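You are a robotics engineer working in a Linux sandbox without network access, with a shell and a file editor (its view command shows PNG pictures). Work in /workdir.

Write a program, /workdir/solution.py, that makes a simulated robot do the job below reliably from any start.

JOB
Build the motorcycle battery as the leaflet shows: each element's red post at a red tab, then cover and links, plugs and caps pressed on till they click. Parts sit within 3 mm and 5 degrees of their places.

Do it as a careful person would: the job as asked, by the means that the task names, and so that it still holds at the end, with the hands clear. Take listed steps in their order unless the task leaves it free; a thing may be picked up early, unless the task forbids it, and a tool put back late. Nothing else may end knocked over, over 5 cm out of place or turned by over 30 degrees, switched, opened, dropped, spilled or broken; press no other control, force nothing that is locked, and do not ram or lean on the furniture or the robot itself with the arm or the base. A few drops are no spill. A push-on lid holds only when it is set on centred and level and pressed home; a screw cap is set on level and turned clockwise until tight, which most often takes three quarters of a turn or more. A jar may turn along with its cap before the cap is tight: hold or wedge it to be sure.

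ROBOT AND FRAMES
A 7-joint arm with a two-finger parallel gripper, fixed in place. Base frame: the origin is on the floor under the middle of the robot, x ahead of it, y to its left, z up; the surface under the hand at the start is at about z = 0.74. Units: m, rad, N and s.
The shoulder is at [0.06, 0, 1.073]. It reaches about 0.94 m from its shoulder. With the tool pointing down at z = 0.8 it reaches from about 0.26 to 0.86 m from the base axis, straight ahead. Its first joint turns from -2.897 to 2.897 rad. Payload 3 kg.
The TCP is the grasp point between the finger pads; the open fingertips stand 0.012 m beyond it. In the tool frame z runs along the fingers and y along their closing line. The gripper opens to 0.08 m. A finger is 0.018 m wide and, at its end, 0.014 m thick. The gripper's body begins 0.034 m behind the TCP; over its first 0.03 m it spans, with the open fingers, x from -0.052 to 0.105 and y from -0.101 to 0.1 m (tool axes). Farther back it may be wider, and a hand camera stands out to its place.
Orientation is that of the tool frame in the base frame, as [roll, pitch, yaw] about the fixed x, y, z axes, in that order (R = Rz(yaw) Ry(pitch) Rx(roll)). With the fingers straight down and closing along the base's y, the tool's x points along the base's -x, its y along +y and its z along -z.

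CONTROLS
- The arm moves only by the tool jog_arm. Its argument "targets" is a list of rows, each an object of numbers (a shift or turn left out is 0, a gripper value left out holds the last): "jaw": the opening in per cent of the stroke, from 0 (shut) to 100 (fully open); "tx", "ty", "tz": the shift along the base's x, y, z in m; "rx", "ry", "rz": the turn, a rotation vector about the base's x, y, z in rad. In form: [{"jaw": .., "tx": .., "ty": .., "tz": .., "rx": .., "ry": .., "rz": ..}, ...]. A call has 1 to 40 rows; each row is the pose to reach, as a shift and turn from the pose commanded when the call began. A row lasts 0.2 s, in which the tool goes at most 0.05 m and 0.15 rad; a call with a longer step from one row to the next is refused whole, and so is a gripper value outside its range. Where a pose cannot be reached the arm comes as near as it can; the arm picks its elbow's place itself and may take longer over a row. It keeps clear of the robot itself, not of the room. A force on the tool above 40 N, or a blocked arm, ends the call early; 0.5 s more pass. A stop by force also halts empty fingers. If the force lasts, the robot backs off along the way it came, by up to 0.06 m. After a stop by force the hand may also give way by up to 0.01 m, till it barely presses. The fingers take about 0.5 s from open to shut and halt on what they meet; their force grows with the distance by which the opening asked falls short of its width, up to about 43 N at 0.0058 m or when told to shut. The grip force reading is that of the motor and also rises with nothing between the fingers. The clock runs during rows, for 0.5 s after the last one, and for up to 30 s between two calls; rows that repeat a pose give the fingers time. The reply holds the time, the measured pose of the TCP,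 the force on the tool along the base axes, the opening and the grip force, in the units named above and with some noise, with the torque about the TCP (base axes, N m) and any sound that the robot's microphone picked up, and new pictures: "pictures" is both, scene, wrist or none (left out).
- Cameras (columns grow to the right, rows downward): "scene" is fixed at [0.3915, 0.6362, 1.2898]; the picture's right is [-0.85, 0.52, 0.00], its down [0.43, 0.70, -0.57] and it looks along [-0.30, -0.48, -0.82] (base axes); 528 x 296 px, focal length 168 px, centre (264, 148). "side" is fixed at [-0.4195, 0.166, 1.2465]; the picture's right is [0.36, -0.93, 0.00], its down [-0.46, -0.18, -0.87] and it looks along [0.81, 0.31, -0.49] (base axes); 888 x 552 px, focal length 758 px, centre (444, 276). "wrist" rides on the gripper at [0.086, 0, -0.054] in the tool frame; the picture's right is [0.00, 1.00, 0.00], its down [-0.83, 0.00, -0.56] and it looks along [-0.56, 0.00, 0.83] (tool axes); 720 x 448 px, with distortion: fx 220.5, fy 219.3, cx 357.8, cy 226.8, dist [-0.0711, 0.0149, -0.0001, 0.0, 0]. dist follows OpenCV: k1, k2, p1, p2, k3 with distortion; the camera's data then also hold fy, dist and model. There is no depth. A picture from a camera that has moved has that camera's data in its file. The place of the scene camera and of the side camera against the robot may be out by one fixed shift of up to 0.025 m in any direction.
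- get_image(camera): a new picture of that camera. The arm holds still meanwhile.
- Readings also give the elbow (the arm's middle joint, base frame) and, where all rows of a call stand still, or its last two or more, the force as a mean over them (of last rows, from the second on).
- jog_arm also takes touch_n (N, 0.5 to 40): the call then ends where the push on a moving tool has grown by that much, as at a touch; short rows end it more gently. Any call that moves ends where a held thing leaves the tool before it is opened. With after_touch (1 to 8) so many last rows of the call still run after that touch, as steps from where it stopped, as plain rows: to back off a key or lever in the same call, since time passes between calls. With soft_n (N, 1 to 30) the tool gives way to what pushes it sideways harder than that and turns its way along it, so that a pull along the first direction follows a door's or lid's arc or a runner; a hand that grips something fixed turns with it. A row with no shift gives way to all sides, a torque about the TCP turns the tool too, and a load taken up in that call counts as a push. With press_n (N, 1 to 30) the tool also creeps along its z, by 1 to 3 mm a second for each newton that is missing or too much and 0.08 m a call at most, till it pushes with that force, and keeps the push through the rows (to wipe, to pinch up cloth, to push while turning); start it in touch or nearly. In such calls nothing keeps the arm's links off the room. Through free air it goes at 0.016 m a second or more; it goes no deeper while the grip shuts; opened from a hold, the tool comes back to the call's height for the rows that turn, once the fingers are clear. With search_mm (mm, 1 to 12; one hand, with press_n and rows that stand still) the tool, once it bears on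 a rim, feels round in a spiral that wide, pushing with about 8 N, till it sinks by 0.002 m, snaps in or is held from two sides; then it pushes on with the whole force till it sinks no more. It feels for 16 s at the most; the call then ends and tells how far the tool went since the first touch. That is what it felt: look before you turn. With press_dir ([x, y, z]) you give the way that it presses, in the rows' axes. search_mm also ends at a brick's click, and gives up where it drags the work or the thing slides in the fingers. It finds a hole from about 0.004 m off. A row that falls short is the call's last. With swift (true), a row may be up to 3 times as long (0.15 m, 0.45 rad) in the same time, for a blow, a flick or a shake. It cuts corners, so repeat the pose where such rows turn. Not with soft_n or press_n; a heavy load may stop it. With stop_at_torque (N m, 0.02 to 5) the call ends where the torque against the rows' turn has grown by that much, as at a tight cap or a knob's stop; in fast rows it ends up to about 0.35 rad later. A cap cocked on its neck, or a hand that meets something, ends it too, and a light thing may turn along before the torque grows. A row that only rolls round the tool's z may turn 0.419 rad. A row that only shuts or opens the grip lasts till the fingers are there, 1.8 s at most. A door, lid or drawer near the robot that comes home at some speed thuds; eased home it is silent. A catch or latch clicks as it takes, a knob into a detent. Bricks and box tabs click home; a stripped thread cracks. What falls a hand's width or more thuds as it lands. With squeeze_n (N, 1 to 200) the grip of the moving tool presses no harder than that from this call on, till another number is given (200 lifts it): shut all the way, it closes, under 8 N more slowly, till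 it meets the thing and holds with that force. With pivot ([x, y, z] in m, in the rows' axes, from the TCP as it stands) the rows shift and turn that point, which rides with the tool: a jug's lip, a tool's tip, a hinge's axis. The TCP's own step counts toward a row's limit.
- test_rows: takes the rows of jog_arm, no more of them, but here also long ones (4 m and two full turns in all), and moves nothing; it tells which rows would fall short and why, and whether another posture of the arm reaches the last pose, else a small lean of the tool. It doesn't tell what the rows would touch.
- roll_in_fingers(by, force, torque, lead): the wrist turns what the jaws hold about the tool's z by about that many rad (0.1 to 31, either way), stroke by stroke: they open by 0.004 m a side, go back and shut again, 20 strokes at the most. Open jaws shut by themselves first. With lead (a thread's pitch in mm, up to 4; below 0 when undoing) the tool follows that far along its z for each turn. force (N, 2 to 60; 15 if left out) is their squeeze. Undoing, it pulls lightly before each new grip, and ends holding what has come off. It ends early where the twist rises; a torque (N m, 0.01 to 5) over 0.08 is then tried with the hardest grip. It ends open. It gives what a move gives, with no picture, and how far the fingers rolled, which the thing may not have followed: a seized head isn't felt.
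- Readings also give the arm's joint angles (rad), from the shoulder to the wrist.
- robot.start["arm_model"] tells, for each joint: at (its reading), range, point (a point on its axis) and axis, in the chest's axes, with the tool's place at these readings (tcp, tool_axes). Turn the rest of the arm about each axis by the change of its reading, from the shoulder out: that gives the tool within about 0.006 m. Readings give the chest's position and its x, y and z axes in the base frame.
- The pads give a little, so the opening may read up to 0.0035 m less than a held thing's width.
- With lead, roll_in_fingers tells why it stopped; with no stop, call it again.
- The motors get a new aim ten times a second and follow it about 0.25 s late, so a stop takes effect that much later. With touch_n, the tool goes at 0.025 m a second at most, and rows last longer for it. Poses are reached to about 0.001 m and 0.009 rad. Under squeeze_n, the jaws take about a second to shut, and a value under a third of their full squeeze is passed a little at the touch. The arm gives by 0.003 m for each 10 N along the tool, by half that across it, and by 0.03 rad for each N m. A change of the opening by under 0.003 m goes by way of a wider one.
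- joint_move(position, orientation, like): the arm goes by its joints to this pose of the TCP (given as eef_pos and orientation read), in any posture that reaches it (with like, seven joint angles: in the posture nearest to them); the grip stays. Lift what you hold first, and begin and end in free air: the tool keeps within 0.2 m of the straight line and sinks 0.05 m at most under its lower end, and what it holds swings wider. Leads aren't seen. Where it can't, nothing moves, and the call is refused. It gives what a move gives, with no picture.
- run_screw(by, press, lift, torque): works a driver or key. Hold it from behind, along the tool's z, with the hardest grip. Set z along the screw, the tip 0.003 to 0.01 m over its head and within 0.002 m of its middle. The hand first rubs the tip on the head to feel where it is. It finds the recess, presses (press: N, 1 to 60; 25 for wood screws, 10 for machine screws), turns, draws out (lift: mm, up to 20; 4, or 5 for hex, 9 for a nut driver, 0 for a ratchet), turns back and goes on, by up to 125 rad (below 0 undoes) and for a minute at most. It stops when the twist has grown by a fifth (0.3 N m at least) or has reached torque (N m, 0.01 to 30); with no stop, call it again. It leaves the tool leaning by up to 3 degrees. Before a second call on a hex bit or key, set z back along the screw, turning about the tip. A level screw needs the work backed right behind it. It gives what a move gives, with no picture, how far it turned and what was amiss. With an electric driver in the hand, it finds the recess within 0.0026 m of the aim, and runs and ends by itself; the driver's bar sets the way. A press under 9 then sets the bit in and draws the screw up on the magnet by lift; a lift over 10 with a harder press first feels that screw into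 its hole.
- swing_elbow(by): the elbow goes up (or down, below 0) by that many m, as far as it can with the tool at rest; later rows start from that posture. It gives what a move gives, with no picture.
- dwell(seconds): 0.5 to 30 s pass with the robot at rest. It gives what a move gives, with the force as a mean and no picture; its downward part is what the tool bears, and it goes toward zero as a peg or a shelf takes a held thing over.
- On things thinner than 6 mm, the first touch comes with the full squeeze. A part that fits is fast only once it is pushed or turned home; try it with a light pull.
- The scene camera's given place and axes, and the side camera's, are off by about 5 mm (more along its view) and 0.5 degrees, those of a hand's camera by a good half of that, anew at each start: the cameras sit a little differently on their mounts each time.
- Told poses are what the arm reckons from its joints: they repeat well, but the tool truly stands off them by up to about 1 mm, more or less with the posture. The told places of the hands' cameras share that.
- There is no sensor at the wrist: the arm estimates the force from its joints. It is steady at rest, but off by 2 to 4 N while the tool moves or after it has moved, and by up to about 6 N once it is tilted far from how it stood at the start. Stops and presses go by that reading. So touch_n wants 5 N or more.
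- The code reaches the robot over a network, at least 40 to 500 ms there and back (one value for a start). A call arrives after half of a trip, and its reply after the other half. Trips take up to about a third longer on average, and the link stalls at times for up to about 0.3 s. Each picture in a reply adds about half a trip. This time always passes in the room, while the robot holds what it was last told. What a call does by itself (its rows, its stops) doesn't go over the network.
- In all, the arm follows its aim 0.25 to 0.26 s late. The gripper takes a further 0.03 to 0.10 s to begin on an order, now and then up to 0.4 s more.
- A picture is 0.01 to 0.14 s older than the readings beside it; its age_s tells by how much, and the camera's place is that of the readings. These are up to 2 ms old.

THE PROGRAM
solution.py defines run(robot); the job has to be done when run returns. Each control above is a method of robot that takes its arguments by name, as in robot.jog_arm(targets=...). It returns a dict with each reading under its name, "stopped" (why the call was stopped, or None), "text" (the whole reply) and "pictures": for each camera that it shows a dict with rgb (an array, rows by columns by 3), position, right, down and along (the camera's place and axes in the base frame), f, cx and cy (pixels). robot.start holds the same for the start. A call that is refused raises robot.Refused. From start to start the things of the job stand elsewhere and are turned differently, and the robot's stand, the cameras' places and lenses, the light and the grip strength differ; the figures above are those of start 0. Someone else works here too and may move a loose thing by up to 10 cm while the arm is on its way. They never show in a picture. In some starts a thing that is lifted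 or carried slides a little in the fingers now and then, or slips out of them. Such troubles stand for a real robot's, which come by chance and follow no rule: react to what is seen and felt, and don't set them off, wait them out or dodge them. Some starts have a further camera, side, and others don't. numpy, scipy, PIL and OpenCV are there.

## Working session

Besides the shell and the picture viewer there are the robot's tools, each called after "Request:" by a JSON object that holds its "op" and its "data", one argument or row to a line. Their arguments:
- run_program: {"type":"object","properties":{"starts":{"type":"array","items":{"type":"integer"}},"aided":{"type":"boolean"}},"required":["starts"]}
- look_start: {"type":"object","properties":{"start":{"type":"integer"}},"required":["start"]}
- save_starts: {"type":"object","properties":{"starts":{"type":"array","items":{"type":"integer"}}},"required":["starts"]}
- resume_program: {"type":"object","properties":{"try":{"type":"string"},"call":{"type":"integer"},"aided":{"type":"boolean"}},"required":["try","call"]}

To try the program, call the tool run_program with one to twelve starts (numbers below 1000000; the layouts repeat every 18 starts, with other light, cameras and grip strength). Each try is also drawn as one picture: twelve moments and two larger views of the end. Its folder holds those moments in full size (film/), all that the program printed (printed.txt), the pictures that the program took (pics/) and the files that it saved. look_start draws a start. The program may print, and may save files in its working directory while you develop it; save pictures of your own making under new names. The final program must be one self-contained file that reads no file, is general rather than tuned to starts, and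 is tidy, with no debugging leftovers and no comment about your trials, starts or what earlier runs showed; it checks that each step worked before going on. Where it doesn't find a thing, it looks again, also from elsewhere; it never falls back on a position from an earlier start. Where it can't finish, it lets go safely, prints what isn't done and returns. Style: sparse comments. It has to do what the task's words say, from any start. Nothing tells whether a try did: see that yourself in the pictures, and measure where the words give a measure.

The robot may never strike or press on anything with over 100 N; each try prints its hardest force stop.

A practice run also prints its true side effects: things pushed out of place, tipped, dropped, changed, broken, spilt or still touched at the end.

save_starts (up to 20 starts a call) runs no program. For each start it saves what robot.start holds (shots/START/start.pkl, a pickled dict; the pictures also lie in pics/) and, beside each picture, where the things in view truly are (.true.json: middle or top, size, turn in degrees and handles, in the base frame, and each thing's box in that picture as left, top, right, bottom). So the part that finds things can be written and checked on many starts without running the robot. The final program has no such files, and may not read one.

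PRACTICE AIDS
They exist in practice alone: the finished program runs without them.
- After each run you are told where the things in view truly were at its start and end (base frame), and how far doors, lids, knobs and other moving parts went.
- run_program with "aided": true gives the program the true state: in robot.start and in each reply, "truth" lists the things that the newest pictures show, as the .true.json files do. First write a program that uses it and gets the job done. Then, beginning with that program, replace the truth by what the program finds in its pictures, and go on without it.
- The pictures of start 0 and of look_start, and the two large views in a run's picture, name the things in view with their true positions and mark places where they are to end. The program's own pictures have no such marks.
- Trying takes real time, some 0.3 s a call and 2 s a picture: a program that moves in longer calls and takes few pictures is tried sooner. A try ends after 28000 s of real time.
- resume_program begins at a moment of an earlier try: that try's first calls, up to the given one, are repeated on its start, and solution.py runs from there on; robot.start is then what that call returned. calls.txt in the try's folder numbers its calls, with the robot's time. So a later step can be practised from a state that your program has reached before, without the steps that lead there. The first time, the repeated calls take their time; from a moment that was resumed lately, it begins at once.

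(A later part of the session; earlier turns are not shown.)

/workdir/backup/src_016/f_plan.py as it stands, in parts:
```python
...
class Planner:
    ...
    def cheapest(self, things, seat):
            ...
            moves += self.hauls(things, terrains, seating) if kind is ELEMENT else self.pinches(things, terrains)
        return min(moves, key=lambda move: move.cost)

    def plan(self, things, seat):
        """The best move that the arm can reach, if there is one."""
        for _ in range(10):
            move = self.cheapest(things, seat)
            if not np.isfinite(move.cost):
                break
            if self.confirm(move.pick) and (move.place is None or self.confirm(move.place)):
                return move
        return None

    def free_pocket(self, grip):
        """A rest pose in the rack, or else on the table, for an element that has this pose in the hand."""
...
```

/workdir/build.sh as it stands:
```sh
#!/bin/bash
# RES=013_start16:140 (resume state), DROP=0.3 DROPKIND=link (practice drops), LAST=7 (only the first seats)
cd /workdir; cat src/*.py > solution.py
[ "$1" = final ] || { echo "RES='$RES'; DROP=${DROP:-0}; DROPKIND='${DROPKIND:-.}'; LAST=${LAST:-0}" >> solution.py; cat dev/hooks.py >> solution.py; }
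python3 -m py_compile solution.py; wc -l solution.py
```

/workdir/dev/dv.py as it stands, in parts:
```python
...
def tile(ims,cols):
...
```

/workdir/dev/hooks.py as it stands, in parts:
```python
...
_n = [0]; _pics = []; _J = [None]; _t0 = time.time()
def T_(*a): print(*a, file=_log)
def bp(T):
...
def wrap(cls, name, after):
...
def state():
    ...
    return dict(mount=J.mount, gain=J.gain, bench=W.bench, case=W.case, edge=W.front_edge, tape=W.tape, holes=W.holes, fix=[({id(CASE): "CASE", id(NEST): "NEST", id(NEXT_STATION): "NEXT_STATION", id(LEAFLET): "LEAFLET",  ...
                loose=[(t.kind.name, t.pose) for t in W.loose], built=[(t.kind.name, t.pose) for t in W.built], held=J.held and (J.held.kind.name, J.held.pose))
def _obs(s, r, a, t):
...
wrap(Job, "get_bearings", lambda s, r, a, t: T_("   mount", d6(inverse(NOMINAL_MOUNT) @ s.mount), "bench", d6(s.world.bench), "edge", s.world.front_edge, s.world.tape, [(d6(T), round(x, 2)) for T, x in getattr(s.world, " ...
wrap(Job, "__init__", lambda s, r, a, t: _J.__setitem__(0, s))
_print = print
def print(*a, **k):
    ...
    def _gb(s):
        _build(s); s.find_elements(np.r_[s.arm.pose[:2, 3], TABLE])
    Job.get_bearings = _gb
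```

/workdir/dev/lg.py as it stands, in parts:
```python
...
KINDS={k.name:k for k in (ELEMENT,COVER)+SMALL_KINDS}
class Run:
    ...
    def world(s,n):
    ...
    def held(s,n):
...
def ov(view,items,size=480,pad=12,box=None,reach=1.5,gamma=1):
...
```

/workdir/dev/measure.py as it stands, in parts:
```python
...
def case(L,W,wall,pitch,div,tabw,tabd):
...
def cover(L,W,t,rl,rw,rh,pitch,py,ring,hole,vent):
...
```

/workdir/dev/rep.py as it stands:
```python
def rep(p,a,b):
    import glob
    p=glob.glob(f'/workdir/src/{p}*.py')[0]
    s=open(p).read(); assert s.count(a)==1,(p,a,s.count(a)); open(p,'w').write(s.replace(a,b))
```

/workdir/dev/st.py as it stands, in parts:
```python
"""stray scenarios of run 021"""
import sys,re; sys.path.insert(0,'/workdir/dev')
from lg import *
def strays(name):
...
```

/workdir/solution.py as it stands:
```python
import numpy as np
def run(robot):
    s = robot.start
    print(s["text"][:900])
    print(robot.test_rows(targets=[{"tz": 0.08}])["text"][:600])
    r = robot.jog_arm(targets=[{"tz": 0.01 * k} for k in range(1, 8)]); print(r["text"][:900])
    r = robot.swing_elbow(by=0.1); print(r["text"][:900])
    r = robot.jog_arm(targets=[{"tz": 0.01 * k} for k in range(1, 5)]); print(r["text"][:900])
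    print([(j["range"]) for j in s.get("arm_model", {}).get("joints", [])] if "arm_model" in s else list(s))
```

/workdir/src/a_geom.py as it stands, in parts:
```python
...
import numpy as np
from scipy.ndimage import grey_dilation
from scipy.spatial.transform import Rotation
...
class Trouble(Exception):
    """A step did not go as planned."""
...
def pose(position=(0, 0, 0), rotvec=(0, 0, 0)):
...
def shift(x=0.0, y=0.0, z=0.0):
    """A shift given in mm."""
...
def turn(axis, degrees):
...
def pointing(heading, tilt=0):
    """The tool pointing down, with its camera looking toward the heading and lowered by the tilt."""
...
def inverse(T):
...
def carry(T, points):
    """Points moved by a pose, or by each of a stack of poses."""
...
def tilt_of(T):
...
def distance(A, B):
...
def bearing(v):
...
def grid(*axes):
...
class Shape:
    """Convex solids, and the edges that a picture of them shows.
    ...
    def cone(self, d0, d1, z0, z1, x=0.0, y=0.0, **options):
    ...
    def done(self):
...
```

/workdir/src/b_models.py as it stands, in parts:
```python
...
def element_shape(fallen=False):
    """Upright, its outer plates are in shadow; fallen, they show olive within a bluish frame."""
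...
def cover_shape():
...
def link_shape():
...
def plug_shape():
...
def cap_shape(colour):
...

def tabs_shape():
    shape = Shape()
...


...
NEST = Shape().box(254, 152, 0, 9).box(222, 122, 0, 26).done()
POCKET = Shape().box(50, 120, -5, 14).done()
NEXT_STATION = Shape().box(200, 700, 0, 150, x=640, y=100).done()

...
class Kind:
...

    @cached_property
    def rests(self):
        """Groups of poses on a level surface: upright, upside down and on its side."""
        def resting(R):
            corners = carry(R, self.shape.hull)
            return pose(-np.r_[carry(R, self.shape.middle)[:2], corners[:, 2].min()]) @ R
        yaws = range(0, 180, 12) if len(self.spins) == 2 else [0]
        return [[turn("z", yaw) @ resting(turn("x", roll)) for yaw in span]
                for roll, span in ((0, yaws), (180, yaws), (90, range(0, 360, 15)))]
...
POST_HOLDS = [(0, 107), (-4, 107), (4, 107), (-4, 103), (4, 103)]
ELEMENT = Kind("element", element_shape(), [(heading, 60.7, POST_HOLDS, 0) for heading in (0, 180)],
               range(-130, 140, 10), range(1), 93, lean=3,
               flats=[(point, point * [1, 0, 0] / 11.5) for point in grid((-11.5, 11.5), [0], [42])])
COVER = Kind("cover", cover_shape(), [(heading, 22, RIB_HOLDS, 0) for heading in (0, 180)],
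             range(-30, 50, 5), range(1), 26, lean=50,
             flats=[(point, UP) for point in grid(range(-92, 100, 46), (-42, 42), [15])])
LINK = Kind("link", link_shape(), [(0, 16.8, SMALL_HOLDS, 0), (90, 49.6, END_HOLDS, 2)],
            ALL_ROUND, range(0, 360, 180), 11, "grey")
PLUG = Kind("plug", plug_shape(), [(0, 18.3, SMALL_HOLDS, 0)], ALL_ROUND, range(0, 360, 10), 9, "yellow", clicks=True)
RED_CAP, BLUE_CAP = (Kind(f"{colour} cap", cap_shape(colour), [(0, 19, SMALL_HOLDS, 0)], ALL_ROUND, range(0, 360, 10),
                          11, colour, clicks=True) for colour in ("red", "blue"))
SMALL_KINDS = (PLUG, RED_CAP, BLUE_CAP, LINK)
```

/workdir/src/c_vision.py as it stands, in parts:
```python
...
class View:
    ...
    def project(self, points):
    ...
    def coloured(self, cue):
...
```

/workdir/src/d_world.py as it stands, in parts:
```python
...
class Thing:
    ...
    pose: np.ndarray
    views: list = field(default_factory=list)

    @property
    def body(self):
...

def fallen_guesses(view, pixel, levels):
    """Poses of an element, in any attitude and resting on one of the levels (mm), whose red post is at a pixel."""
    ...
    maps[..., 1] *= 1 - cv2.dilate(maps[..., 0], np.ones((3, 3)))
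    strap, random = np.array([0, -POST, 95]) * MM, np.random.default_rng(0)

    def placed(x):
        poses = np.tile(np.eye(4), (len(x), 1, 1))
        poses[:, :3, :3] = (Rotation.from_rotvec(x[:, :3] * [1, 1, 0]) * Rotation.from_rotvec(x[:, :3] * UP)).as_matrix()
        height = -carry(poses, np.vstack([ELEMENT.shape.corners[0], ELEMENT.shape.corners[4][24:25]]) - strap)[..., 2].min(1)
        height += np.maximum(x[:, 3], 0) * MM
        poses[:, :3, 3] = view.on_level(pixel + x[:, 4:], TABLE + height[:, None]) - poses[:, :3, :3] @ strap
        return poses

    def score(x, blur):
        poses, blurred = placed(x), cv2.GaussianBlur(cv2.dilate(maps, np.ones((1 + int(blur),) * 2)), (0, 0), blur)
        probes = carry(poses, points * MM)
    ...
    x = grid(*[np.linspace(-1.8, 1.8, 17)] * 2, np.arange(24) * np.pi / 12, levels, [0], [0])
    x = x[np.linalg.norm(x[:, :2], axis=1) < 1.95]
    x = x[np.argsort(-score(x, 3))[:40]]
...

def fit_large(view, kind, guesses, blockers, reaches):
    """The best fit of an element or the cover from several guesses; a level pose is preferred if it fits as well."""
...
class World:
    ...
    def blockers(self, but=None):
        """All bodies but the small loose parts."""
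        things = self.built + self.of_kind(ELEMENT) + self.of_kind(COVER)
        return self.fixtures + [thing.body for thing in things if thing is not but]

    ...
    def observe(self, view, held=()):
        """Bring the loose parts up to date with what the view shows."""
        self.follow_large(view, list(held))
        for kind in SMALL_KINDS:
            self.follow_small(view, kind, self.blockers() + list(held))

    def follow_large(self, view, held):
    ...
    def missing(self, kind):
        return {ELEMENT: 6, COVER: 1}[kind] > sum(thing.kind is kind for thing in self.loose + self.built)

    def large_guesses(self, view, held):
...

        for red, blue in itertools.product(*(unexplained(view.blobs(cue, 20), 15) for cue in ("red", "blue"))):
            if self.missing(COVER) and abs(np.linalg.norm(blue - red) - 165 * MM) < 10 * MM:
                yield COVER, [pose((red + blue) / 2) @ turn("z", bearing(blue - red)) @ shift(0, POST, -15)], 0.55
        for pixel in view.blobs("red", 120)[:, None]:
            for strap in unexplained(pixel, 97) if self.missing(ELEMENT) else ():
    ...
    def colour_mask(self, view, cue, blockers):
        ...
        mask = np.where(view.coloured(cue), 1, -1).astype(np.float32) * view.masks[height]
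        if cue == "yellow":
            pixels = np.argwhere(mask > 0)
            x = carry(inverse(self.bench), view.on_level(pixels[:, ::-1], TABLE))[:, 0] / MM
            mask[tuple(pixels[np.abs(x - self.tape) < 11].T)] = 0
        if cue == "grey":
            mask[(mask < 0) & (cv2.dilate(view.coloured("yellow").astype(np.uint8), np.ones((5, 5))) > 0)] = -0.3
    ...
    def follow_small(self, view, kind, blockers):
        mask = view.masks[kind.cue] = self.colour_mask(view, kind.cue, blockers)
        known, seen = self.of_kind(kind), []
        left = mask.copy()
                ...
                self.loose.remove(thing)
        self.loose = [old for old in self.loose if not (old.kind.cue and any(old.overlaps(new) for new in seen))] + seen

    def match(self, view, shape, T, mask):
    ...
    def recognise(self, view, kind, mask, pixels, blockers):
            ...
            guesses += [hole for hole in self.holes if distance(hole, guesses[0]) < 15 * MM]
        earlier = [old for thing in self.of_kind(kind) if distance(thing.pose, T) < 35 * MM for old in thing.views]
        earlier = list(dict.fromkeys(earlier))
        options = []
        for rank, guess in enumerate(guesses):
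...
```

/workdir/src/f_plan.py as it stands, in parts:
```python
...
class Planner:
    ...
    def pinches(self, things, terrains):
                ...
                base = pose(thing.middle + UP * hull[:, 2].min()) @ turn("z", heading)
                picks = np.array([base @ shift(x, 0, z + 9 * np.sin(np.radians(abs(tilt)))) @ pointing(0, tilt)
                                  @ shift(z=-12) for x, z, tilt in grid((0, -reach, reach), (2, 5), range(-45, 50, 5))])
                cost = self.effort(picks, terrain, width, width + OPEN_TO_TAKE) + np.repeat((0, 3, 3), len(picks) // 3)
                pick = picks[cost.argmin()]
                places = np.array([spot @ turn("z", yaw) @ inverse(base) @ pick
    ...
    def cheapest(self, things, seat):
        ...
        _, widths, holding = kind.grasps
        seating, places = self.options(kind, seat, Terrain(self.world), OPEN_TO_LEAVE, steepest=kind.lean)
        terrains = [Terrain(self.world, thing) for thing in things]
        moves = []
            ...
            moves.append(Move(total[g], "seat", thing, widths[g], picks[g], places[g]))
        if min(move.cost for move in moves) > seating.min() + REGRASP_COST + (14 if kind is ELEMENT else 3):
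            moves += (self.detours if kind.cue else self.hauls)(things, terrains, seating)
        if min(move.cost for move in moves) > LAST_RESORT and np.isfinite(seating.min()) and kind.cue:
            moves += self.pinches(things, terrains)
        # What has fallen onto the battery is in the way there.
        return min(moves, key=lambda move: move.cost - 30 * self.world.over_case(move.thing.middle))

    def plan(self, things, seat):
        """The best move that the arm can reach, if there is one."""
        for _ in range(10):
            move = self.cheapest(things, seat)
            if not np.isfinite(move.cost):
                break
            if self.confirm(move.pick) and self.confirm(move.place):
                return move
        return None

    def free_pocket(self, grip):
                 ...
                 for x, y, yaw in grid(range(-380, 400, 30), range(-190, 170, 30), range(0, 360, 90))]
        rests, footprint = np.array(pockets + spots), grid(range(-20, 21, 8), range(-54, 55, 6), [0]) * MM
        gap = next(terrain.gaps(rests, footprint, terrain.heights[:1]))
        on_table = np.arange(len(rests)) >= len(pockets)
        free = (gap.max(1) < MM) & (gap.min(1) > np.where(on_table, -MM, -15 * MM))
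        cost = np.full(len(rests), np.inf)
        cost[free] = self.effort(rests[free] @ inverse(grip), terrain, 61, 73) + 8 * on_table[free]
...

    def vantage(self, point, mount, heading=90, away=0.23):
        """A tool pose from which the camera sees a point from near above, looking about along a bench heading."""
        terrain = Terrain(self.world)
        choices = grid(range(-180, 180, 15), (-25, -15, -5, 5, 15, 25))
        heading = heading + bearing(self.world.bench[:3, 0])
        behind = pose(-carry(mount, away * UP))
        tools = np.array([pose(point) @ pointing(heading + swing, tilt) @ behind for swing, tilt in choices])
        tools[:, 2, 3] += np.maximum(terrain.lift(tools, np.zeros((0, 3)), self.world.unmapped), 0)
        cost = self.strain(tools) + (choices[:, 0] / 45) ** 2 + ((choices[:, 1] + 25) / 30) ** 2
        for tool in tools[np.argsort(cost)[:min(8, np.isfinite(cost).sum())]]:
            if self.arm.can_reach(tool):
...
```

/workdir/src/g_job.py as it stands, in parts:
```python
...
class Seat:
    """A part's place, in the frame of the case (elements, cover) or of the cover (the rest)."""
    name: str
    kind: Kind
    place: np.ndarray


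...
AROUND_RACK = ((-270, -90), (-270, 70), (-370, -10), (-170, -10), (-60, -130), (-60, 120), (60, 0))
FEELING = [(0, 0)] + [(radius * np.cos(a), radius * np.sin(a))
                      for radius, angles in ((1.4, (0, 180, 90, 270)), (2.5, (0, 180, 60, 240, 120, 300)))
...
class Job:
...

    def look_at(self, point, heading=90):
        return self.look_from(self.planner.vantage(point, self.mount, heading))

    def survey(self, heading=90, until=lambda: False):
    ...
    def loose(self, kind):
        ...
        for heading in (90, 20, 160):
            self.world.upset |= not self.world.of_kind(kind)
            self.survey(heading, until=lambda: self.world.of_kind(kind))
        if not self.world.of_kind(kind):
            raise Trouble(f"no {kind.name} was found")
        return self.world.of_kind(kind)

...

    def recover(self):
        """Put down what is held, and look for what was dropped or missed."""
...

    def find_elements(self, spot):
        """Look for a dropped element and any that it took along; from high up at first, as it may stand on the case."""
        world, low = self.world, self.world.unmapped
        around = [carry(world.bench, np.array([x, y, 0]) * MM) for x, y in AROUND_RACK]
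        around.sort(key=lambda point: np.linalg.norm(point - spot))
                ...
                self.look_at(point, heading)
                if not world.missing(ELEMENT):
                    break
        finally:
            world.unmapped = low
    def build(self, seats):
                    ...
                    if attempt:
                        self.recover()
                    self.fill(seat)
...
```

View /workdir/pics/t.png

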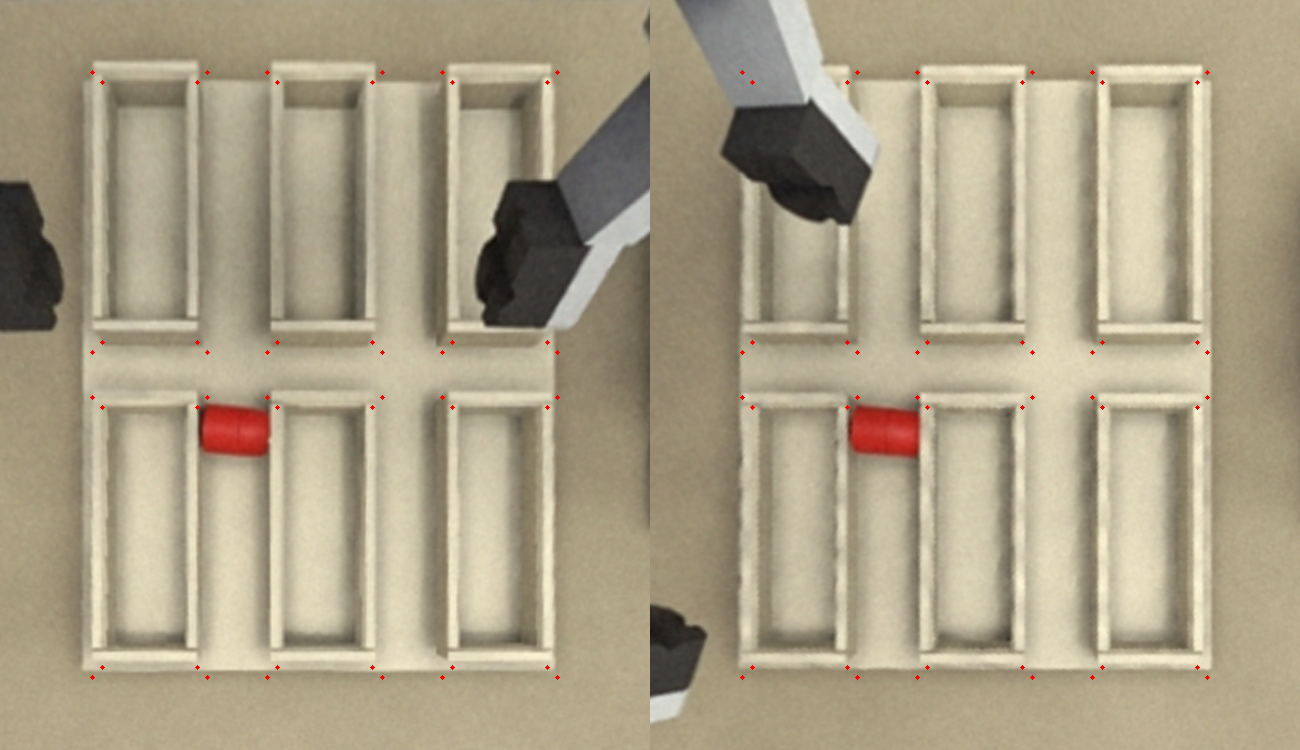

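```bash
cd /workdir && cp -r src backup/src_021 && python3 - <<'E'
import sys,re; sys.path.insert(0,'/workdir/dev')
from rep import rep
rep('b_','''def tabs_shape():''','''def pocket_shape():
    shape = Shape().box(48, 108, -5, 0)
    for side in (-1, 1):
        shape.box(5, 106, 0, 19, x=side * 18).box(41, 5, 0, 19, y=side * 50.5)
    return shape.done()


def tabs_shape():''')
rep('b_','''POCKET = Shape().box(50, 120, -5, 14).done()
''','''POCKET = pocket_shape()
TERMINAL_MARK = Shape().cone(26, 26, 14, 15.5, y=-POST).box(13, 13, 14, 15.5, y=-POST - 20).done()
''')
rep('b_','''    @cached_property
    def grasps(self):''','''    @cached_property
    def filling(self):
        """Points all through the part, measured from its middle."""
        points = grid(*[np.arange(-24, 25, 3)] * 3) * MM
        return points[self.shape.clearance(points + self.shape.middle) < -0.3 * MM]

    @cached_property
    def grasps(self):''')
rep('f_','''        rests, footprint = np.array(pockets + spots), grid(range(-20, 21, 8), range(-54, 55, 6), [0]) * MM
        gap = next(terrain.gaps(rests, footprint, terrain.heights[:1]))
        on_table = np.arange(len(rests)) >= len(pockets)
        free = (gap.max(1) < MM) & (gap.min(1) > np.where(on_table, -MM, -15 * MM))
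''','''        rests, footprint = np.array(pockets + spots), grid(range(-12, 13, 6), range(-44, 45, 4), [0]) * MM
        on_table = np.arange(len(rests)) >= len(pockets)
        tight, roomy = terrain.gaps(rests, footprint, terrain.heights[::4])
        free = np.abs(np.where(on_table[:, None], roomy, tight)).max(1) < MM
''')
rep('c_','''        if cue == "yellow":
            return ((g - b) / total > 0.15) & (g > 0.6 * r)
''','''        if cue == "yellow":
            return ((g - b) / total > 0.15) & (g > 0.6 * r)
        if cue == "lead":
            return np.abs(cv2.GaussianBlur((b - r) / total, (0, 0), 1) - 0.025) < 0.033
''')
rep('d_','''def fallen_guesses(view, pixel, levels):''','''def evolve(x, score, spreads):
    """A few good ones, bred from the best of many guesses; score(x, coarseness) rates them."""
    random = np.random.default_rng(0)
    x = x[np.argsort(-score(x, 1.15))[:40]]
    for coarseness in np.geomspace(1, 0.15, 8):
        tries = x[:, None] + coarseness * random.normal(size=(len(x), 60, 6)) * spreads
        scores = score(tries.reshape(-1, 6), coarseness).reshape(len(x), -1)
        x = np.take_along_axis(tries, np.argsort(-scores)[:, :6, None], 1).mean(1)
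        x = x[np.argsort(-scores.max(1))[:max(6, len(x) * 3 // 4)]]
    return x


def leaning(x):
    """Poses at the origin that are spun by x[:, 2] and then leant by the rotation vectors x[:, :2]."""
    poses = np.tile(np.eye(4), (len(x), 1, 1))
    poses[:, :3, :3] = (Rotation.from_rotvec(x[:, :3] * [1, 1, 0]) * Rotation.from_rotvec(x[:, :3] * UP)).as_matrix()
    return poses


def fallen_guesses(view, pixel, levels):''')
rep('d_','''    strap, random = np.array([0, -POST, 95]) * MM, np.random.default_rng(0)

    def placed(x):
        poses = np.tile(np.eye(4), (len(x), 1, 1))
        poses[:, :3, :3] = (Rotation.from_rotvec(x[:, :3] * [1, 1, 0]) * Rotation.from_rotvec(x[:, :3] * UP)).as_matrix()
        height = -carry(poses, np.vstack([ELEMENT.shape.corners[0], ELEMENT.shape.corners[4][24:25]]) - strap)[..., 2].min(1)
        height += np.maximum(x[:, 3], 0) * MM
''','''    strap = np.array([0, -POST, 95]) * MM
    extremes = np.vstack([ELEMENT.shape.corners[0], ELEMENT.shape.corners[4][24]]) - strap

    def placed(x):
        poses = leaning(x)
        height = np.maximum(x[:, 3], 0) * MM - carry(poses, extremes)[..., 2].min(1)
''')
rep('d_','''    def score(x, blur):
        poses, blurred =''','''    def score(x, coarseness):
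        blur = 0.7 + 2 * coarseness
        poses, blurred =''')
s=open('src/d_world.py').read()
a=s.index('    x = x[np.linalg.norm(x[:, :2], axis=1) < 1.95]'); b=s.index('def fit_large(')
s=s[:a]+'''    return placed(evolve(x[np.linalg.norm(x[:, :2], axis=1) < 1.95], score, [0.12, 0.12, 0.12, 8, 4, 4]))


'''+s[b:]
s+='''
    # ------------------------------------------------------------ small parts that have fallen onto something

    def clearance(self, points):
        return np.min([points[:, 2] - TABLE] + [shape.clearance(carry(inverse(T), points)) for shape, T in self.bodies()], 0)

    def strange_colour(self, view, kind):
        """1 where the view shows a kind's colour, -1 where it doesn't, 0 where known things account for it."""
        known = [thing.body for thing in self.loose + self.built if thing.kind is kind]
        known += [(shape, T) for shape, T in self.fixtures if shape in (LEAFLET, NEXT_STATION)]
        if kind is RED_CAP:
            known += [(RED_TABS, self.case)]
        if kind in (RED_CAP, LINK):
            known += [(POST_TIP, thing.pose @ shift(y=POST if kind is LINK else -POST))
                      for thing in self.built if thing.kind is ELEMENT]
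        if kind in (RED_CAP, BLUE_CAP) and self.cover:
            known += [(TERMINAL_MARK, self.cover.pose @ shift(CELLS[0 if kind is RED_CAP else -1]))]
        mask = np.where(view.coloured("lead" if kind is LINK else kind.cue), 1, -1).astype(np.float32)
        pixels = np.argwhere(mask > 0)
        points = view.on_level(pixels[:, ::-1], TABLE)
        on_tape = np.abs(carry(inverse(self.bench), points)[:, 0] / MM - self.tape) < 11
        mask[tuple(pixels[view.hidden(points, known, 1.2 * MM) | on_tape & (kind is PLUG)].T)] = 0
        return mask

    def strange_spots(self, view, kind):
        """Where the view shows patches of a kind's colour that nothing known accounts for, the largest first."""
        patches = cv2.morphologyEx((self.strange_colour(view, kind) > 0).astype(np.uint8), cv2.MORPH_OPEN, np.ones((4, 4)))
        _, _, stats, middles = cv2.connectedComponentsWithStats(patches)
        spots = []
        for area, pixel in zip(stats[1:, cv2.CC_STAT_AREA], middles[1:]):
            ray = view.on_level(pixel, TABLE + np.arange(150, 0, -3)[:, None] * MM)
            spot = ray[np.argmax(self.clearance(ray) < 10 * MM)]
            reach = np.linalg.norm(spot - view.eye)
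            area *= (reach / view.focal[0] / MM) ** 2
            if area > 120 and reach < SIGHT_RANGE and self.on_bench(spot, 10):
                spots.append((area, spot))
        return [spot for _, spot in sorted(spots, key=lambda patch: -patch[0])]

    def examine(self, kind, views, spot):
        """The part, in any attitude, that several views show near a spot; None if there is none."""
        step, half = 2.5 * MM, 20
        voxels = spot + step * grid(*[range(-half, half + 1)] * 3)
        evidence = np.zeros(len(voxels))
        for view in views:
            column, row = np.clip(view.project(voxels) + 0.5, 0, view.size - 1).astype(int).T
            shown = self.strange_colour(view, kind)[row, column]
            evidence += np.where(shown < 0, 2, 1) * shown * ~view.hidden(voxels, self.bodies(), -MM) / len(views)
        evidence = np.where(self.clearance(voxels) < -1.5 * MM, -1, np.maximum(evidence, -1)).reshape([2 * half + 1] * 3)

        def placed(x):
            poses = leaning(x)
            poses[:, :3, 3] = spot + x[:, 3:] * MM
            return poses

        def score(x, coarseness):
            cells = (carry(placed(x), kind.filling[::3]) - spot) / step + half
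            return map_coordinates(gaussian_filter(evidence, 0.4 + coarseness), np.moveaxis(cells, -1, 0), order=1).mean(1)

        middle = (voxels[gaussian_filter(evidence, 2.5).argmax()] - spot) / MM
        x = grid(*[np.linspace(-3, 3, 17)] * 2, np.arange(0, np.pi, 0.35) if kind is LINK else [0], *middle[:, None])
        x = evolve(x[np.linalg.norm(x[:, :2], axis=1) < 3.2], score, [0.2, 0.2, 0.2, 3, 3, 3])
        guesses = [T @ turn("x", roll) @ pose(-kind.shape.middle) for T in placed(x[:3]) for roll in (0, 180)]
        fits = [fit(views, kind.shape, T, (2, 2, 2, 8, 8, 8), self.bodies(), (4, 3, 2, 1.5)) for T in guesses]
        T, support, count = max(fits, key=lambda result: result[1])
        self.debug = support, count, score(x[:1], 0)[0], [round(f[1], 2) for f in fits]
        return Thing(kind, T, views) if support > 0.0 and count > 40 else None
'''
open('src/d_world.py','w').write(s)
rep('a_','from scipy.ndimage import grey_dilation','from scipy.ndimage import gaussian_filter, grey_dilation, map_coordinates')
rep('b_','''POCKET = pocket_shape()
''','''POCKET, POST_TIP = pocket_shape(), Shape().cone(9, 9, 100, 113).done()
''')
E
cat > dev/st2.py <<'E'
import sys; sys.path.insert(0,'/workdir/dev')
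from st import *
ims=[]
for name in sys.argv[2:]:
    for R,kind,cat,xy,ns in strays(name):
        W=R.world(ns[-1]); K=KINDS[kind]; before=[t.middle for t in R.world(ns[0]-1).loose if t.kind is K]
        here=carry(W.bench,np.r_[xy,0]*MM)
        W.loose=[t for t in W.loose if t.kind is not K or np.linalg.norm((t.middle-here)[:2])>.06 and any(np.linalg.norm(t.middle-b)<.006 for b in before)]
        vs=[R.view(n) for n in ns]; t0=time.time()
        spots=W.strange_spots(vs[0],K)
        spots=sorted(spots,key=lambda s:np.linalg.norm((s-here)[:2]))
        if not spots: print(name[-2:],ns[0],kind,cat,'no spot'); continue
        th=W.examine(K,vs,spots[0]); d=W.debug
        tr=[t for t in R.pics[ns[0]]['truth'] if kind in t['name']]
        if th is None: print(name[-2:],ns[0],kind,cat,len(spots),'none',d); continue
        b=min(tr,key=lambda t:np.linalg.norm(t['centre']-th.middle),default=None)
        print(name[-2:],ns[0],kind,cat,len(spots),(carry(inverse(W.bench),th.middle)*1000).round(),'tilt %.0f'%tilt_of(th.pose),b and ((th.middle-b['centre'])*1000).round(),b and b['tilt'],'sup %.2f %d ev %.2f'%d[:3],'%.0fs'%(time.time()-t0))
        p=vs[0].project(th.middle).astype(int); im=ov(vs[0],[(K.shape,th.pose,[])],200,box=(max(p[0]-45,0),max(p[1]-45,0),p[0]+45,p[1]+45)); cv2.putText(im,'%s %d'%(name[-2:],ns[0]),(3,15),0,.5,(0,255,255),2); ims.append(im)
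sv(sys.argv[1],tile(ims,8))
E
(python3 dev/st2.py a 021_start18 021_start23 > /tmp/a.txt 2>&1 & python3 dev/st2.py b 021_start25 021_start33 > /tmp/b.txt 2>&1; wait); cat /tmp/a.txt /tmp/b.txt; python3 -c "
import cv2,numpy as np
cv2.imwrite('pics/t.png',np.vstack([cv2.imread('pics/a.png'),cv2.imread('pics/b.png')]))"
```

```text
18 349 link bat 1 [ 76.  -6. 141.] tilt 83 [1. 1. 5.] 0 sup 0.41 366 ev 0.88 10s
18 367 link rack 2 [-138.  -56.   25.] tilt 115 [ 0.  1. 14.] 180 sup 0.62 290 ev 0.74 7s
18 396 red cap strip 2 [  54. -126.   27.] tilt 145 None None sup 0.66 234 ev 0.96 8s
18 414 blue cap nest no spot
18 465 plug bat 1 [ 66.  25. 130.] tilt 1 [1. 0. 3.] 0 sup 0.99 210 ev 0.99 7s
18 483 plug strip 1 [ 147. -135.   29.] tilt 179 [ 0.  0. 11.] 0 sup 0.99 210 ev 0.94 2s
18 501 plug rack no spot
18 520 plug nest 2 [ 65.  26. 131.] tilt 3 [0. 1. 4.] 0 sup 0.94 149 ev 0.64 3s
23 207 link nest no spot
23 228 link strip 2 [  99. -126.   24.] tilt 101 [ 0. -3. -1.] 0 sup 0.52 315 ev 0.49 2s
23 256 link nest 4 [-241. -103.   10.] tilt 136 [-5. -3. -6.] 0 sup 0.47 125 ev 0.09 3s
23 277 red cap bat no spot
23 296 blue cap rack no spot
23 355 plug bat 1 none (np.float64(0.0), 0, np.float64(0.0), [np.float64(0.0), np.float64(0.0), np.float64(0.0), np.float64(0.0), np.float64(0.0), np.float64(0.0)])
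23 376 plug bat 1 [-66. -23. 130.] tilt 162 [ 4. -2.  7.] 90 sup 0.64 199 ev 0.99 3s
23 394 plug rack 2 [-196.   80.   18.] tilt 161 [-0. -3.  3.] 90 sup 0.70 261 ev 1.00 3s
23 414 plug strip no spot
25 225 link bat 4 [-79.   8. 140.] tilt 94 [-19.  -2.  -8.] 0 sup 0.33 289 ev 0.40 10s
25 244 link bat 4 [ -5.  26. 142.] tilt 115 [-3.  2. 17.] 0 sup 0.58 303 ev -0.07 9s
25 262 link nest 3 [-43. -18. 184.] tilt 65 [-12. -45.  36.] 0 sup 0.16 83 ev 0.00 11s
Traceback (most recent call last):
  File "/workdir/dev/st2.py", line 18, in <module>
    p=vs[0].project(th.middle).astype(int); im=ov(vs[0],[(K.shape,th.pose,[])],200,box=(max(p[0]-45,0),max(p[1]-45,0),p[0]+45,p[1]+45)); cv2.putText(im,'%s %d'%(name[-2:],ns[0]),(3,15),0,.5,(0,255,255),2); ims.append(im)
                                               ~~^^^^^^^^^^^^^^^^^^^^^^^^^^^^^^^^^^^^^^^^^^^^^^^^^^^^^^^^^^^^^^^^^^^^^^^^^^^^^^^^^^^^^^
  File "/workdir/dev/lg.py", line 36, in ov
    im=cv2.resize(255*(view.rgb[lo[1]:hi[1],lo[0]:hi[0]]/255)**gamma,None,fx=k,fy=k,interpolation=cv2.INTER_CUBIC).clip(0,255).astype(np.uint8)
       ~~~~~~~~~~^^^^^^^^^^^^^^^^^^^^^^^^^^^^^^^^^^^^^^^^^^^^^^^^^^^^^^^^^^^^^^^^^^^^^^^^^^^^^^^^^^^^^^^^^^^^^^^^^
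cv2.error: OpenCV(4.12.0) /io/opencv/modules/imgproc/src/resize.cpp:4208: error: (-215:Assertion failed) !ssize.empty() in function 'resize'
Traceback (most recent call last):
  File "<string>", line 3, in <module>
    cv2.imwrite('pics/t.png',np.vstack([cv2.imread('pics/a.png'),cv2.imread('pics/b.png')]))
                             ~~~~~~~~~^^^^^^^^^^^^^^^^^^^^^^^^^^^^^^^^^^^^^^^^^^^^^^^^^^^^^
ValueError: all the input array dimensions except for the concatenation axis must match exactly, but along dimension 1, the array at index 0 has size 1600 and the array at index 1 has size 1440
```

View /workdir/pics/t.png

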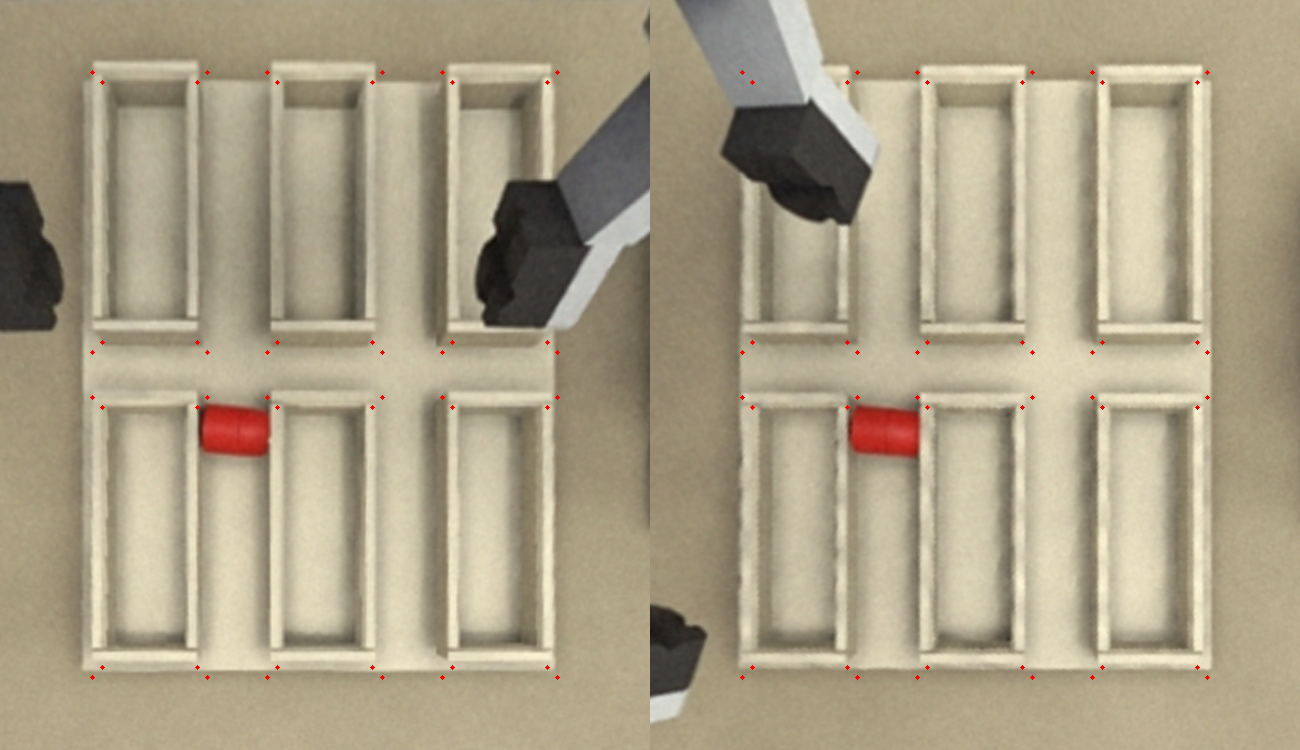

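```bash
cd /workdir && python3 - <<'E'
import sys,re; sys.path.insert(0,'/workdir/dev')
from rep import rep
# counts
rep('b_','''    name: str
    shape: Shape
''','''    name: str
    count: int
    shape: Shape
''')
rep('b_','Kind("element", element_shape()','Kind("element", 6, element_shape()')
rep('b_','Kind("cover", cover_shape()','Kind("cover", 1, cover_shape()')
rep('b_','Kind("link", link_shape()','Kind("link", 5, link_shape()')
rep('b_','''PLUG = Kind("plug", plug_shape(), [(0, 18.3, SMALL_HOLDS, 0)], ALL_ROUND, range(0, 360, 10), 9, "yellow", clicks=True)
RED_CAP, BLUE_CAP = (Kind(f"{colour} cap", cap_shape(colour), [(0, 19, SMALL_HOLDS, 0)], ALL_ROUND, range(0, 360, 10),
                          11, colour, clicks=True) for colour in ("red", "blue"))''',
'''PLUG = Kind("plug", 6, plug_shape(), [(0, 18.3, SMALL_HOLDS, 0)],
            ALL_ROUND, range(0, 360, 10), 9, "yellow", clicks=True)
RED_CAP, BLUE_CAP = (Kind(f"{colour} cap", 1, cap_shape(colour), [(0, 19, SMALL_HOLDS, 0)],
                          ALL_ROUND, range(0, 360, 10), 11, colour, clicks=True) for colour in ("red", "blue"))''')
rep('d_','return {ELEMENT: 6, COVER: 1}[kind] > sum(','return kind.count > sum(')
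rep('d_','''    views: list = field(default_factory=list)
''','''    views: list = field(default_factory=list)
    perched: bool = False  # a small part that doesn't lie flat on the table
''')
rep('d_','''        """All bodies but the small loose parts."""
        things = self.built + self.of_kind(ELEMENT) + self.of_kind(COVER)
''','''        """All bodies but the small parts on the table."""
        things = self.built + [thing for thing in self.loose if thing.perched or not thing.kind.cue]
''')
rep('d_','''        self.follow_large(view, list(held))
''','''        self.follow_large(view, list(held))
        for thing in [thing for thing in self.loose if thing.perched]:
            self.follow_perched(view, thing)
''')
rep('d_','known, seen = self.of_kind(kind), []','known, seen = [thing for thing in self.of_kind(kind) if not thing.perched], []')
rep('d_','self.loose = [old for old in self.loose if not (old.kind.cue and any(old.overlaps(new) for new in seen))] + seen',
 '''self.loose = [old for old in self.loose
                      if old.perched or not old.kind.cue or not any(old.overlaps(new) for new in seen)] + seen''')
rep('d_','''        earlier = [old for thing in self.of_kind(kind) if distance(thing.pose, T) < 35 * MM for old in thing.views]
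        earlier = list(dict.fromkeys(earlier))
''','''        nearby = [thing for thing in self.of_kind(kind) if not thing.perched and distance(thing.pose, T) < 35 * MM]
        earlier = list(dict.fromkeys(old for thing in nearby for old in thing.views))
''')
rep('d_','''        for red, blue in itertools.product(*(unexplained(view.blobs(cue, 20), 15) for cue in ("red", "blue"))):
            if self.missing(COVER) and abs(np.linalg.norm(blue - red) - 165 * MM) < 10 * MM:
                yield COVER, [pose((red + blue) / 2) @ turn("z", bearing(blue - red)) @ shift(0, POST, -15)], 0.55
''','''        for height in (15, 35, RIM + 20) if self.upset else [15]:
            for red, blue in itertools.product(*(unexplained(view.blobs(cue, 20), height) for cue in ("red", "blue"))):
                if self.missing(COVER) and abs(np.linalg.norm(blue - red) - 165 * MM) < 10 * MM:
                    yield COVER, [pose((red + blue) / 2) @ turn("z", bearing(blue - red)) @ shift(0, POST, -15)], 0.55
''')
rep('d_','''        """The part, in any attitude, that several views show near a spot; None if there is none."""
''','''        """Take note of the part that several views show near a spot, in whatever attitude it is."""
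        before = self.loose
        self.loose = [thing for thing in before if thing.kind is not kind or np.linalg.norm(thing.middle - spot) > 22 * MM]
''')
rep('d_','''        return Thing(kind, T, views) if support > 0.0 and count > 40 else None
''','''        on_table = carry(T, kind.shape.hull)[:, 2].min() < TABLE + 2 * MM and abs((tilt_of(T) + 45) % 90 - 45) < 8
        if support < 0.55 or count < 60 or on_table and len(before) > len(self.loose):
            self.loose = before
        else:
            self.loose.append(Thing(kind, T, views, not on_table))

    def follow_perched(self, view, thing):
        T, support, count = fit([view], *thing.body, (1, 1, 0.5, 2, 2, 2), self.blockers(thing))
        if count > 30 and support > 0.5:
            thing.pose, thing.views = T, [view]
        elif count > 50 and support < 0.25 and np.linalg.norm(thing.middle - view.eye) < 0.25:
            self.loose.remove(thing)

    def doubtful_spots(self, kind, around):
        """Where parts near a place were seen so close to other things that they may be lying on them."""
        things = [thing for thing in self.of_kind(kind) if np.linalg.norm((thing.middle - around)[:2]) < 70 * MM]
        return [thing.middle for thing in things if not thing.perched and any(
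            shape.clearance(carry(inverse(T), thing.middle[None]))[0] < 30 * MM for shape, T in self.blockers())]
''')
rep('f_','''    def vantage(self, point, mount, heading=90, away=0.23):
        """A tool pose from which the camera sees a point from near above, looking about along a bench heading."""
''','''    def vantage(self, point, mount, heading, slant):
        """A tool pose from which the camera sees a point from near above or aslant, looking about along a bench heading."""
''')
rep('f_','''        behind = pose(-carry(mount, away * UP))
        tools = np.array([pose(point) @ pointing(heading + swing, tilt) @ behind for swing, tilt in choices])
''','''        behind = pose(-carry(mount, (0.17 if slant else 0.23) * UP))
        tools = np.array([pose(point) @ pointing(heading + swing, tilt) @ behind for swing, tilt in choices])
''')
rep('f_','''        cost = self.strain(tools) + (choices[:, 0] / 45) ** 2 + ((choices[:, 1] + 25) / 30) ** 2
''','''        cost = self.strain(tools) + (choices[:, 0] / 45) ** 2 + ((choices[:, 1] - (15 if slant else -25)) / 30) ** 2
        if slant:
            sight_lines = point + np.linspace(0.2, 1, 17)[:, None, None] * ((tools @ mount)[:, :3, 3] - point)
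            cost += 8 * np.any(self.world.clearance(sight_lines) < 3 * MM, 0)
''')
rep('d_','return np.min([points[:, 2] - TABLE] + [shape.clearance(carry(inverse(T), points)) for shape, T in self.bodies()], 0)',
 '''gaps = [shape.clearance(carry(inverse(T), points)) for shape, T in self.bodies()]
        return np.min(gaps + [points[..., 2] - TABLE], 0)''')
rep('f_','''        seating, places = self.options(kind, seat, Terrain(self.world), OPEN_TO_LEAVE, steepest=kind.lean)
''','''        in_the_way = [thing for thing in things if self.world.over_case(thing.middle)]
        seating, places = self.options(kind, seat, Terrain(self.world, *in_the_way), OPEN_TO_LEAVE, steepest=kind.lean)
''')
rep('f_','''        if min(move.cost for move in moves) > seating.min() + REGRASP_COST + (14 if kind is ELEMENT else 3):
''','''        if min(move.cost for move in moves) > seating.min() + REGRASP_COST + (14 if kind is ELEMENT else 3):
''')
rep('f_','''        # What has fallen onto the battery is in the way there.
        return min(moves, key=lambda move: move.cost - 30 * self.world.over_case(move.thing.middle))

    def plan(self, things, seat):
        """The best move that the arm can reach, if there is one."""
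        for _ in range(10):
            move = self.cheapest(things, seat)
            if not np.isfinite(move.cost):
                break
            if self.confirm(move.pick) and self.confirm(move.place):
                return move
        return None
''','''        return min(moves, key=lambda move: move.cost)

    def plan(self, things, seat):
        """The best move that the arm can reach, if there is one. What has fallen onto the battery goes first."""
        for group in ([thing for thing in things if self.world.over_case(thing.middle)], things):
            for _ in range(10 if group else 0):
                move = self.cheapest(group, seat)
                if not np.isfinite(move.cost):
                    break
                if self.confirm(move.pick) and self.confirm(move.place):
                    return move
        return None
''')
rep('f_','''                picks = np.array([base @ shift(x, 0, z + 9 * np.sin(np.radians(abs(tilt)))) @ pointing(0, tilt)
                                  @ shift(z=-12) for x, z, tilt in grid((0, -reach, reach), (2, 5), range(-45, 50, 5))])
                cost = self.effort(picks, terrain, width, width + OPEN_TO_TAKE) + np.repeat((0, 3, 3), len(picks) // 3)
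''','''                ways = grid((0, -reach, reach), np.arange(2, np.ptp(hull[:, 2]) / MM - 6, 3), range(-45, 50, 5))
                picks = np.array([base @ shift(x, 0, z + 9 * np.sin(np.radians(abs(tilt)))) @ pointing(0, tilt)
                                  @ shift(z=-12) for x, z, tilt in ways])
                cost = self.effort(picks, terrain, width, width + OPEN_TO_TAKE) + np.abs(ways[:, :2]) @ [0.4, 0.3]
''')
rep('g_','''    def look_at(self, point, heading=90):
        return self.look_from(self.planner.vantage(point, self.mount, heading))
''','''    def look_at(self, point, heading=90, slant=False):
        return self.look_from(self.planner.vantage(point, self.mount, heading, slant))
''')
rep('g_','''            self.world.upset |= not self.world.of_kind(kind)
            self.survey(heading, until=lambda: self.world.of_kind(kind))
''','''            self.world.upset |= not self.world.of_kind(kind)
            self.survey(heading, until=lambda: self.world.of_kind(kind))
            if kind.cue and not self.world.of_kind(kind):
                self.find_small(kind, self.world.bench[:3, 3], heading)
''')
s=open('src/g_job.py').read()
a=s.index('    def recover(self):'); b=s.index('    def find_elements(')
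s=s[:a]+'''    def recover(self, seat):
        """Put down what is held, and look for what was dropped or missed."""
        world, kind = self.world, seat.kind
        world.upset = True
        if self.held is not None:
            self.arm.grip(0)
            if self.arm.width > 5 * MM:
                self.set_down(self.origin, measure=False)
                return
        spot, self.held = np.r_[self.arm.pose[:2, 3], TABLE], None
        if kind.cue:
            self.find_small(kind, spot)
        else:
            self.find_large(kind, spot)

    def find_small(self, kind, spot, heading=90):
        """Look for a small part, first near a spot; what may lie on other things is looked at from all round."""
        world, examined = self.world, []
        points = [carry(world.bench, np.array([x, y, 0]) * MM) for x, y in SURVEY + BEHIND_CASE]
        points = [spot, world.bench[:3, 3]] + sorted(points, key=lambda point: np.linalg.norm(point - spot))
        for point in points:
            view = self.look_at(point + UP * RIM * MM * world.over_case(point), heading)
            places = world.doubtful_spots(kind, spot) + world.strange_spots(view, kind)[:2 * world.missing(kind)]
            for place in places:
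                if all(np.linalg.norm(place - other) > 20 * MM for other in examined):
                    examined.append(place)
                    world.examine(kind, [self.look_at(place, heading + swing, True) for swing in (0, 120, 240)], place)
            if not world.missing(kind):
                break

'''+s[b:]
open('src/g_job.py','w').write(s)
rep('g_','''    def find_elements(self, spot):
        """Look for a dropped element and any that it took along; from high up at first, as it may stand on the case."""
''','''    def find_large(self, kind, spot):
        """Look for a dropped part and any that it took along; from high up at first, as it may stand on the case."""
''')
rep('g_','for x, y in AROUND_RACK]','for x, y in (AROUND_RACK if kind is ELEMENT else SURVEY)]')
rep('g_','''                if not world.missing(ELEMENT):
                    break
        finally:''','''                if not world.missing(kind):
                    break
        finally:''')
rep('g_','''FEELING =''','''BEHIND_CASE = ((-120, 150), (120, 150))
FEELING =''')
rep('g_','self.recover()','self.recover(seat)')
h=open('dev/hooks.py').read()
h=h.replace('s.find_elements(np','s.find_large(ELEMENT, np')
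h=h.replace('''wrap(Job, "__init__"''','''wrap(World, "examine", lambda s, r, a, t: (T_("   EXAMINE", a[0].name, bp(pose(a[2])), "sup%.2f n%d ev%.2f" % s.debug[:3], [(bp(pose(x.middle)).tolist(), round(tilt_of(x.pose))) for x in s.loose if x.perched], "cpu%.1f" % t), _exam.append((_n[0], a[0].name, a[2]))))
_exam = []
wrap(Job, "__init__"''')
h=h.replace('loose=[(t.kind.name, t.pose) for t in W.loose],','loose=[(t.kind.name, t.pose) for t in W.loose], perched=[t.perched for t in W.loose],')
open('dev/hooks.py','w').write(h)
E
cat > dev/exp_stray.py <<'E'

import random as _r
_rng = _r.Random(); _aim = Job.take_aim; _done = set()
_spots = dict(bat=lambda: (_rng.uniform(-80, 80), _rng.uniform(-35, 35)), nest=lambda: _rng.choice([(_rng.uniform(-120, 120), -68), (_rng.choice([-120, 120]), _rng.uniform(-60, 60))]),
              strip=lambda: (_rng.uniform(10, 240), -135 + _rng.uniform(-8, 8)), rack=lambda: (_rng.uniform(-330, -180), _rng.uniform(-110, 60)))
def _aim2(s, seat, seated):
    if seat.kind.cue and seat.name not in _done and _rng.random() < 0.7:
        _done.add(seat.name); W = s.world
        cat = _rng.choice(["bat", "bat", "bat", "nest", "strip", "strip", "rack"]); x, y = _spots[cat]()
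        spot = carry(W.bench, np.array([x, y, 0]) * MM); mid = carry(s.arm.pose @ s.held.pose, s.held.kind.shape.middle)
        goal = pose(np.r_[(spot - mid)[:2], TABLE + 0.035 - mid[2]]) @ s.arm.pose
        goal[2, 3] += max(0, Terrain(W).lift([goal], s.load())[0] - 0.006)
        if s.arm.can_reach(shift(z=100) @ goal, goal):
            s.travel(goal); s.arm.grip(s.width + 12); s.arm.move(shift(z=40) @ s.arm.pose)
            T_("!! STRAY", seat.kind.name, cat, round(x), round(y)); raise Trouble("dev drop")
    _done.add(seat.name)
    return _aim(s, seat, seated)
Job.take_aim = _aim2
E
./build.sh && cat dev/exp_stray.py >> solution.py && python3 -m py_compile solution.py && python3 - <<'E'
import sys; sys.path.insert(0,'/workdir/dev')
from lg import *
R=Run('021_start33'); W=R.world(185)
class A:
    pose=np.eye(4)
    def can_reach(s,*a): return True
P=Planner(W,A()); m=R.state(185)['mount']
for p in ((0,0,130),(0,-70,15),(100,-135,20),(-270,0,15)):
    for h in (90,210,330):
        t0=time.time(); T=inverse(W.bench)@P.vantage(carry(W.bench,np.array(p)*MM),m,h,True); e=(T@m)[:3,3]*1000-p
        print(p,h,e.round(),'%.1f'%(time.time()-t0))
v=R.view(185); W.observe(v); print(W.doubtful_spots(LINK,W.bench[:3,3]), W.strange_spots(v,LINK))
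sp=W.strange_spots(v,LINK)[0]; W.examine(LINK,[R.view(n) for n in sorted(R.pics) if 185<=n<=191],sp); print(W.debug,[t.perched for t in W.loose])
W.observe(v)
print(P.plan(W.of_kind(LINK),W.cover.pose@leaflet_order()[9].place).way)
E
```

```text
2086 solution.py
(0, 0, 130) 90 [  -1. -129.  111.] 0.2
(0, 0, 130) 210 [112.  64. 111.] 0.2
(0, 0, 130) 330 [-104.   28.  132.] 0.2
(0, -70, 15) 90 [  -1. -129.  111.] 0.1
(0, -70, 15) 210 [129.  -1. 162.] 0.2
(0, -70, 15) 330 [-108.    1.  177.] 0.2
(100, -135, 20) 90 [  -1. -129.  111.] 0.2
(100, -135, 20) 210 [125.  33. 112.] 0.2
(100, -135, 20) 330 [-104.   28.  132.] 0.2
(-270, 0, 15) 90 [  -1. -129.  111.] 0.2
(-270, 0, 15) 210 [112.  64. 111.] 0.2
(-270, 0, 15) 330 [-108.    1.  132.] 0.1
[] [array([0.65, 0.17, 0.86]), array([0.69, 0.18, 0.87]), array([0.6 , 0.27, 0.87]), array([0.58, 0.29, 0.87]), array([0.62, 0.25, 0.87]), array([0.64, 0.22, 0.87])]
(np.float64(0.26739554154310025), 316, np.float64(0.9007471305272239), [np.float64(0.19), np.float64(0.24), np.float64(0.26), np.float64(0.19), np.float64(0.27), np.float64(0.22)]) [False, False, False, False, False, False, False, False, False, False]
seat
```

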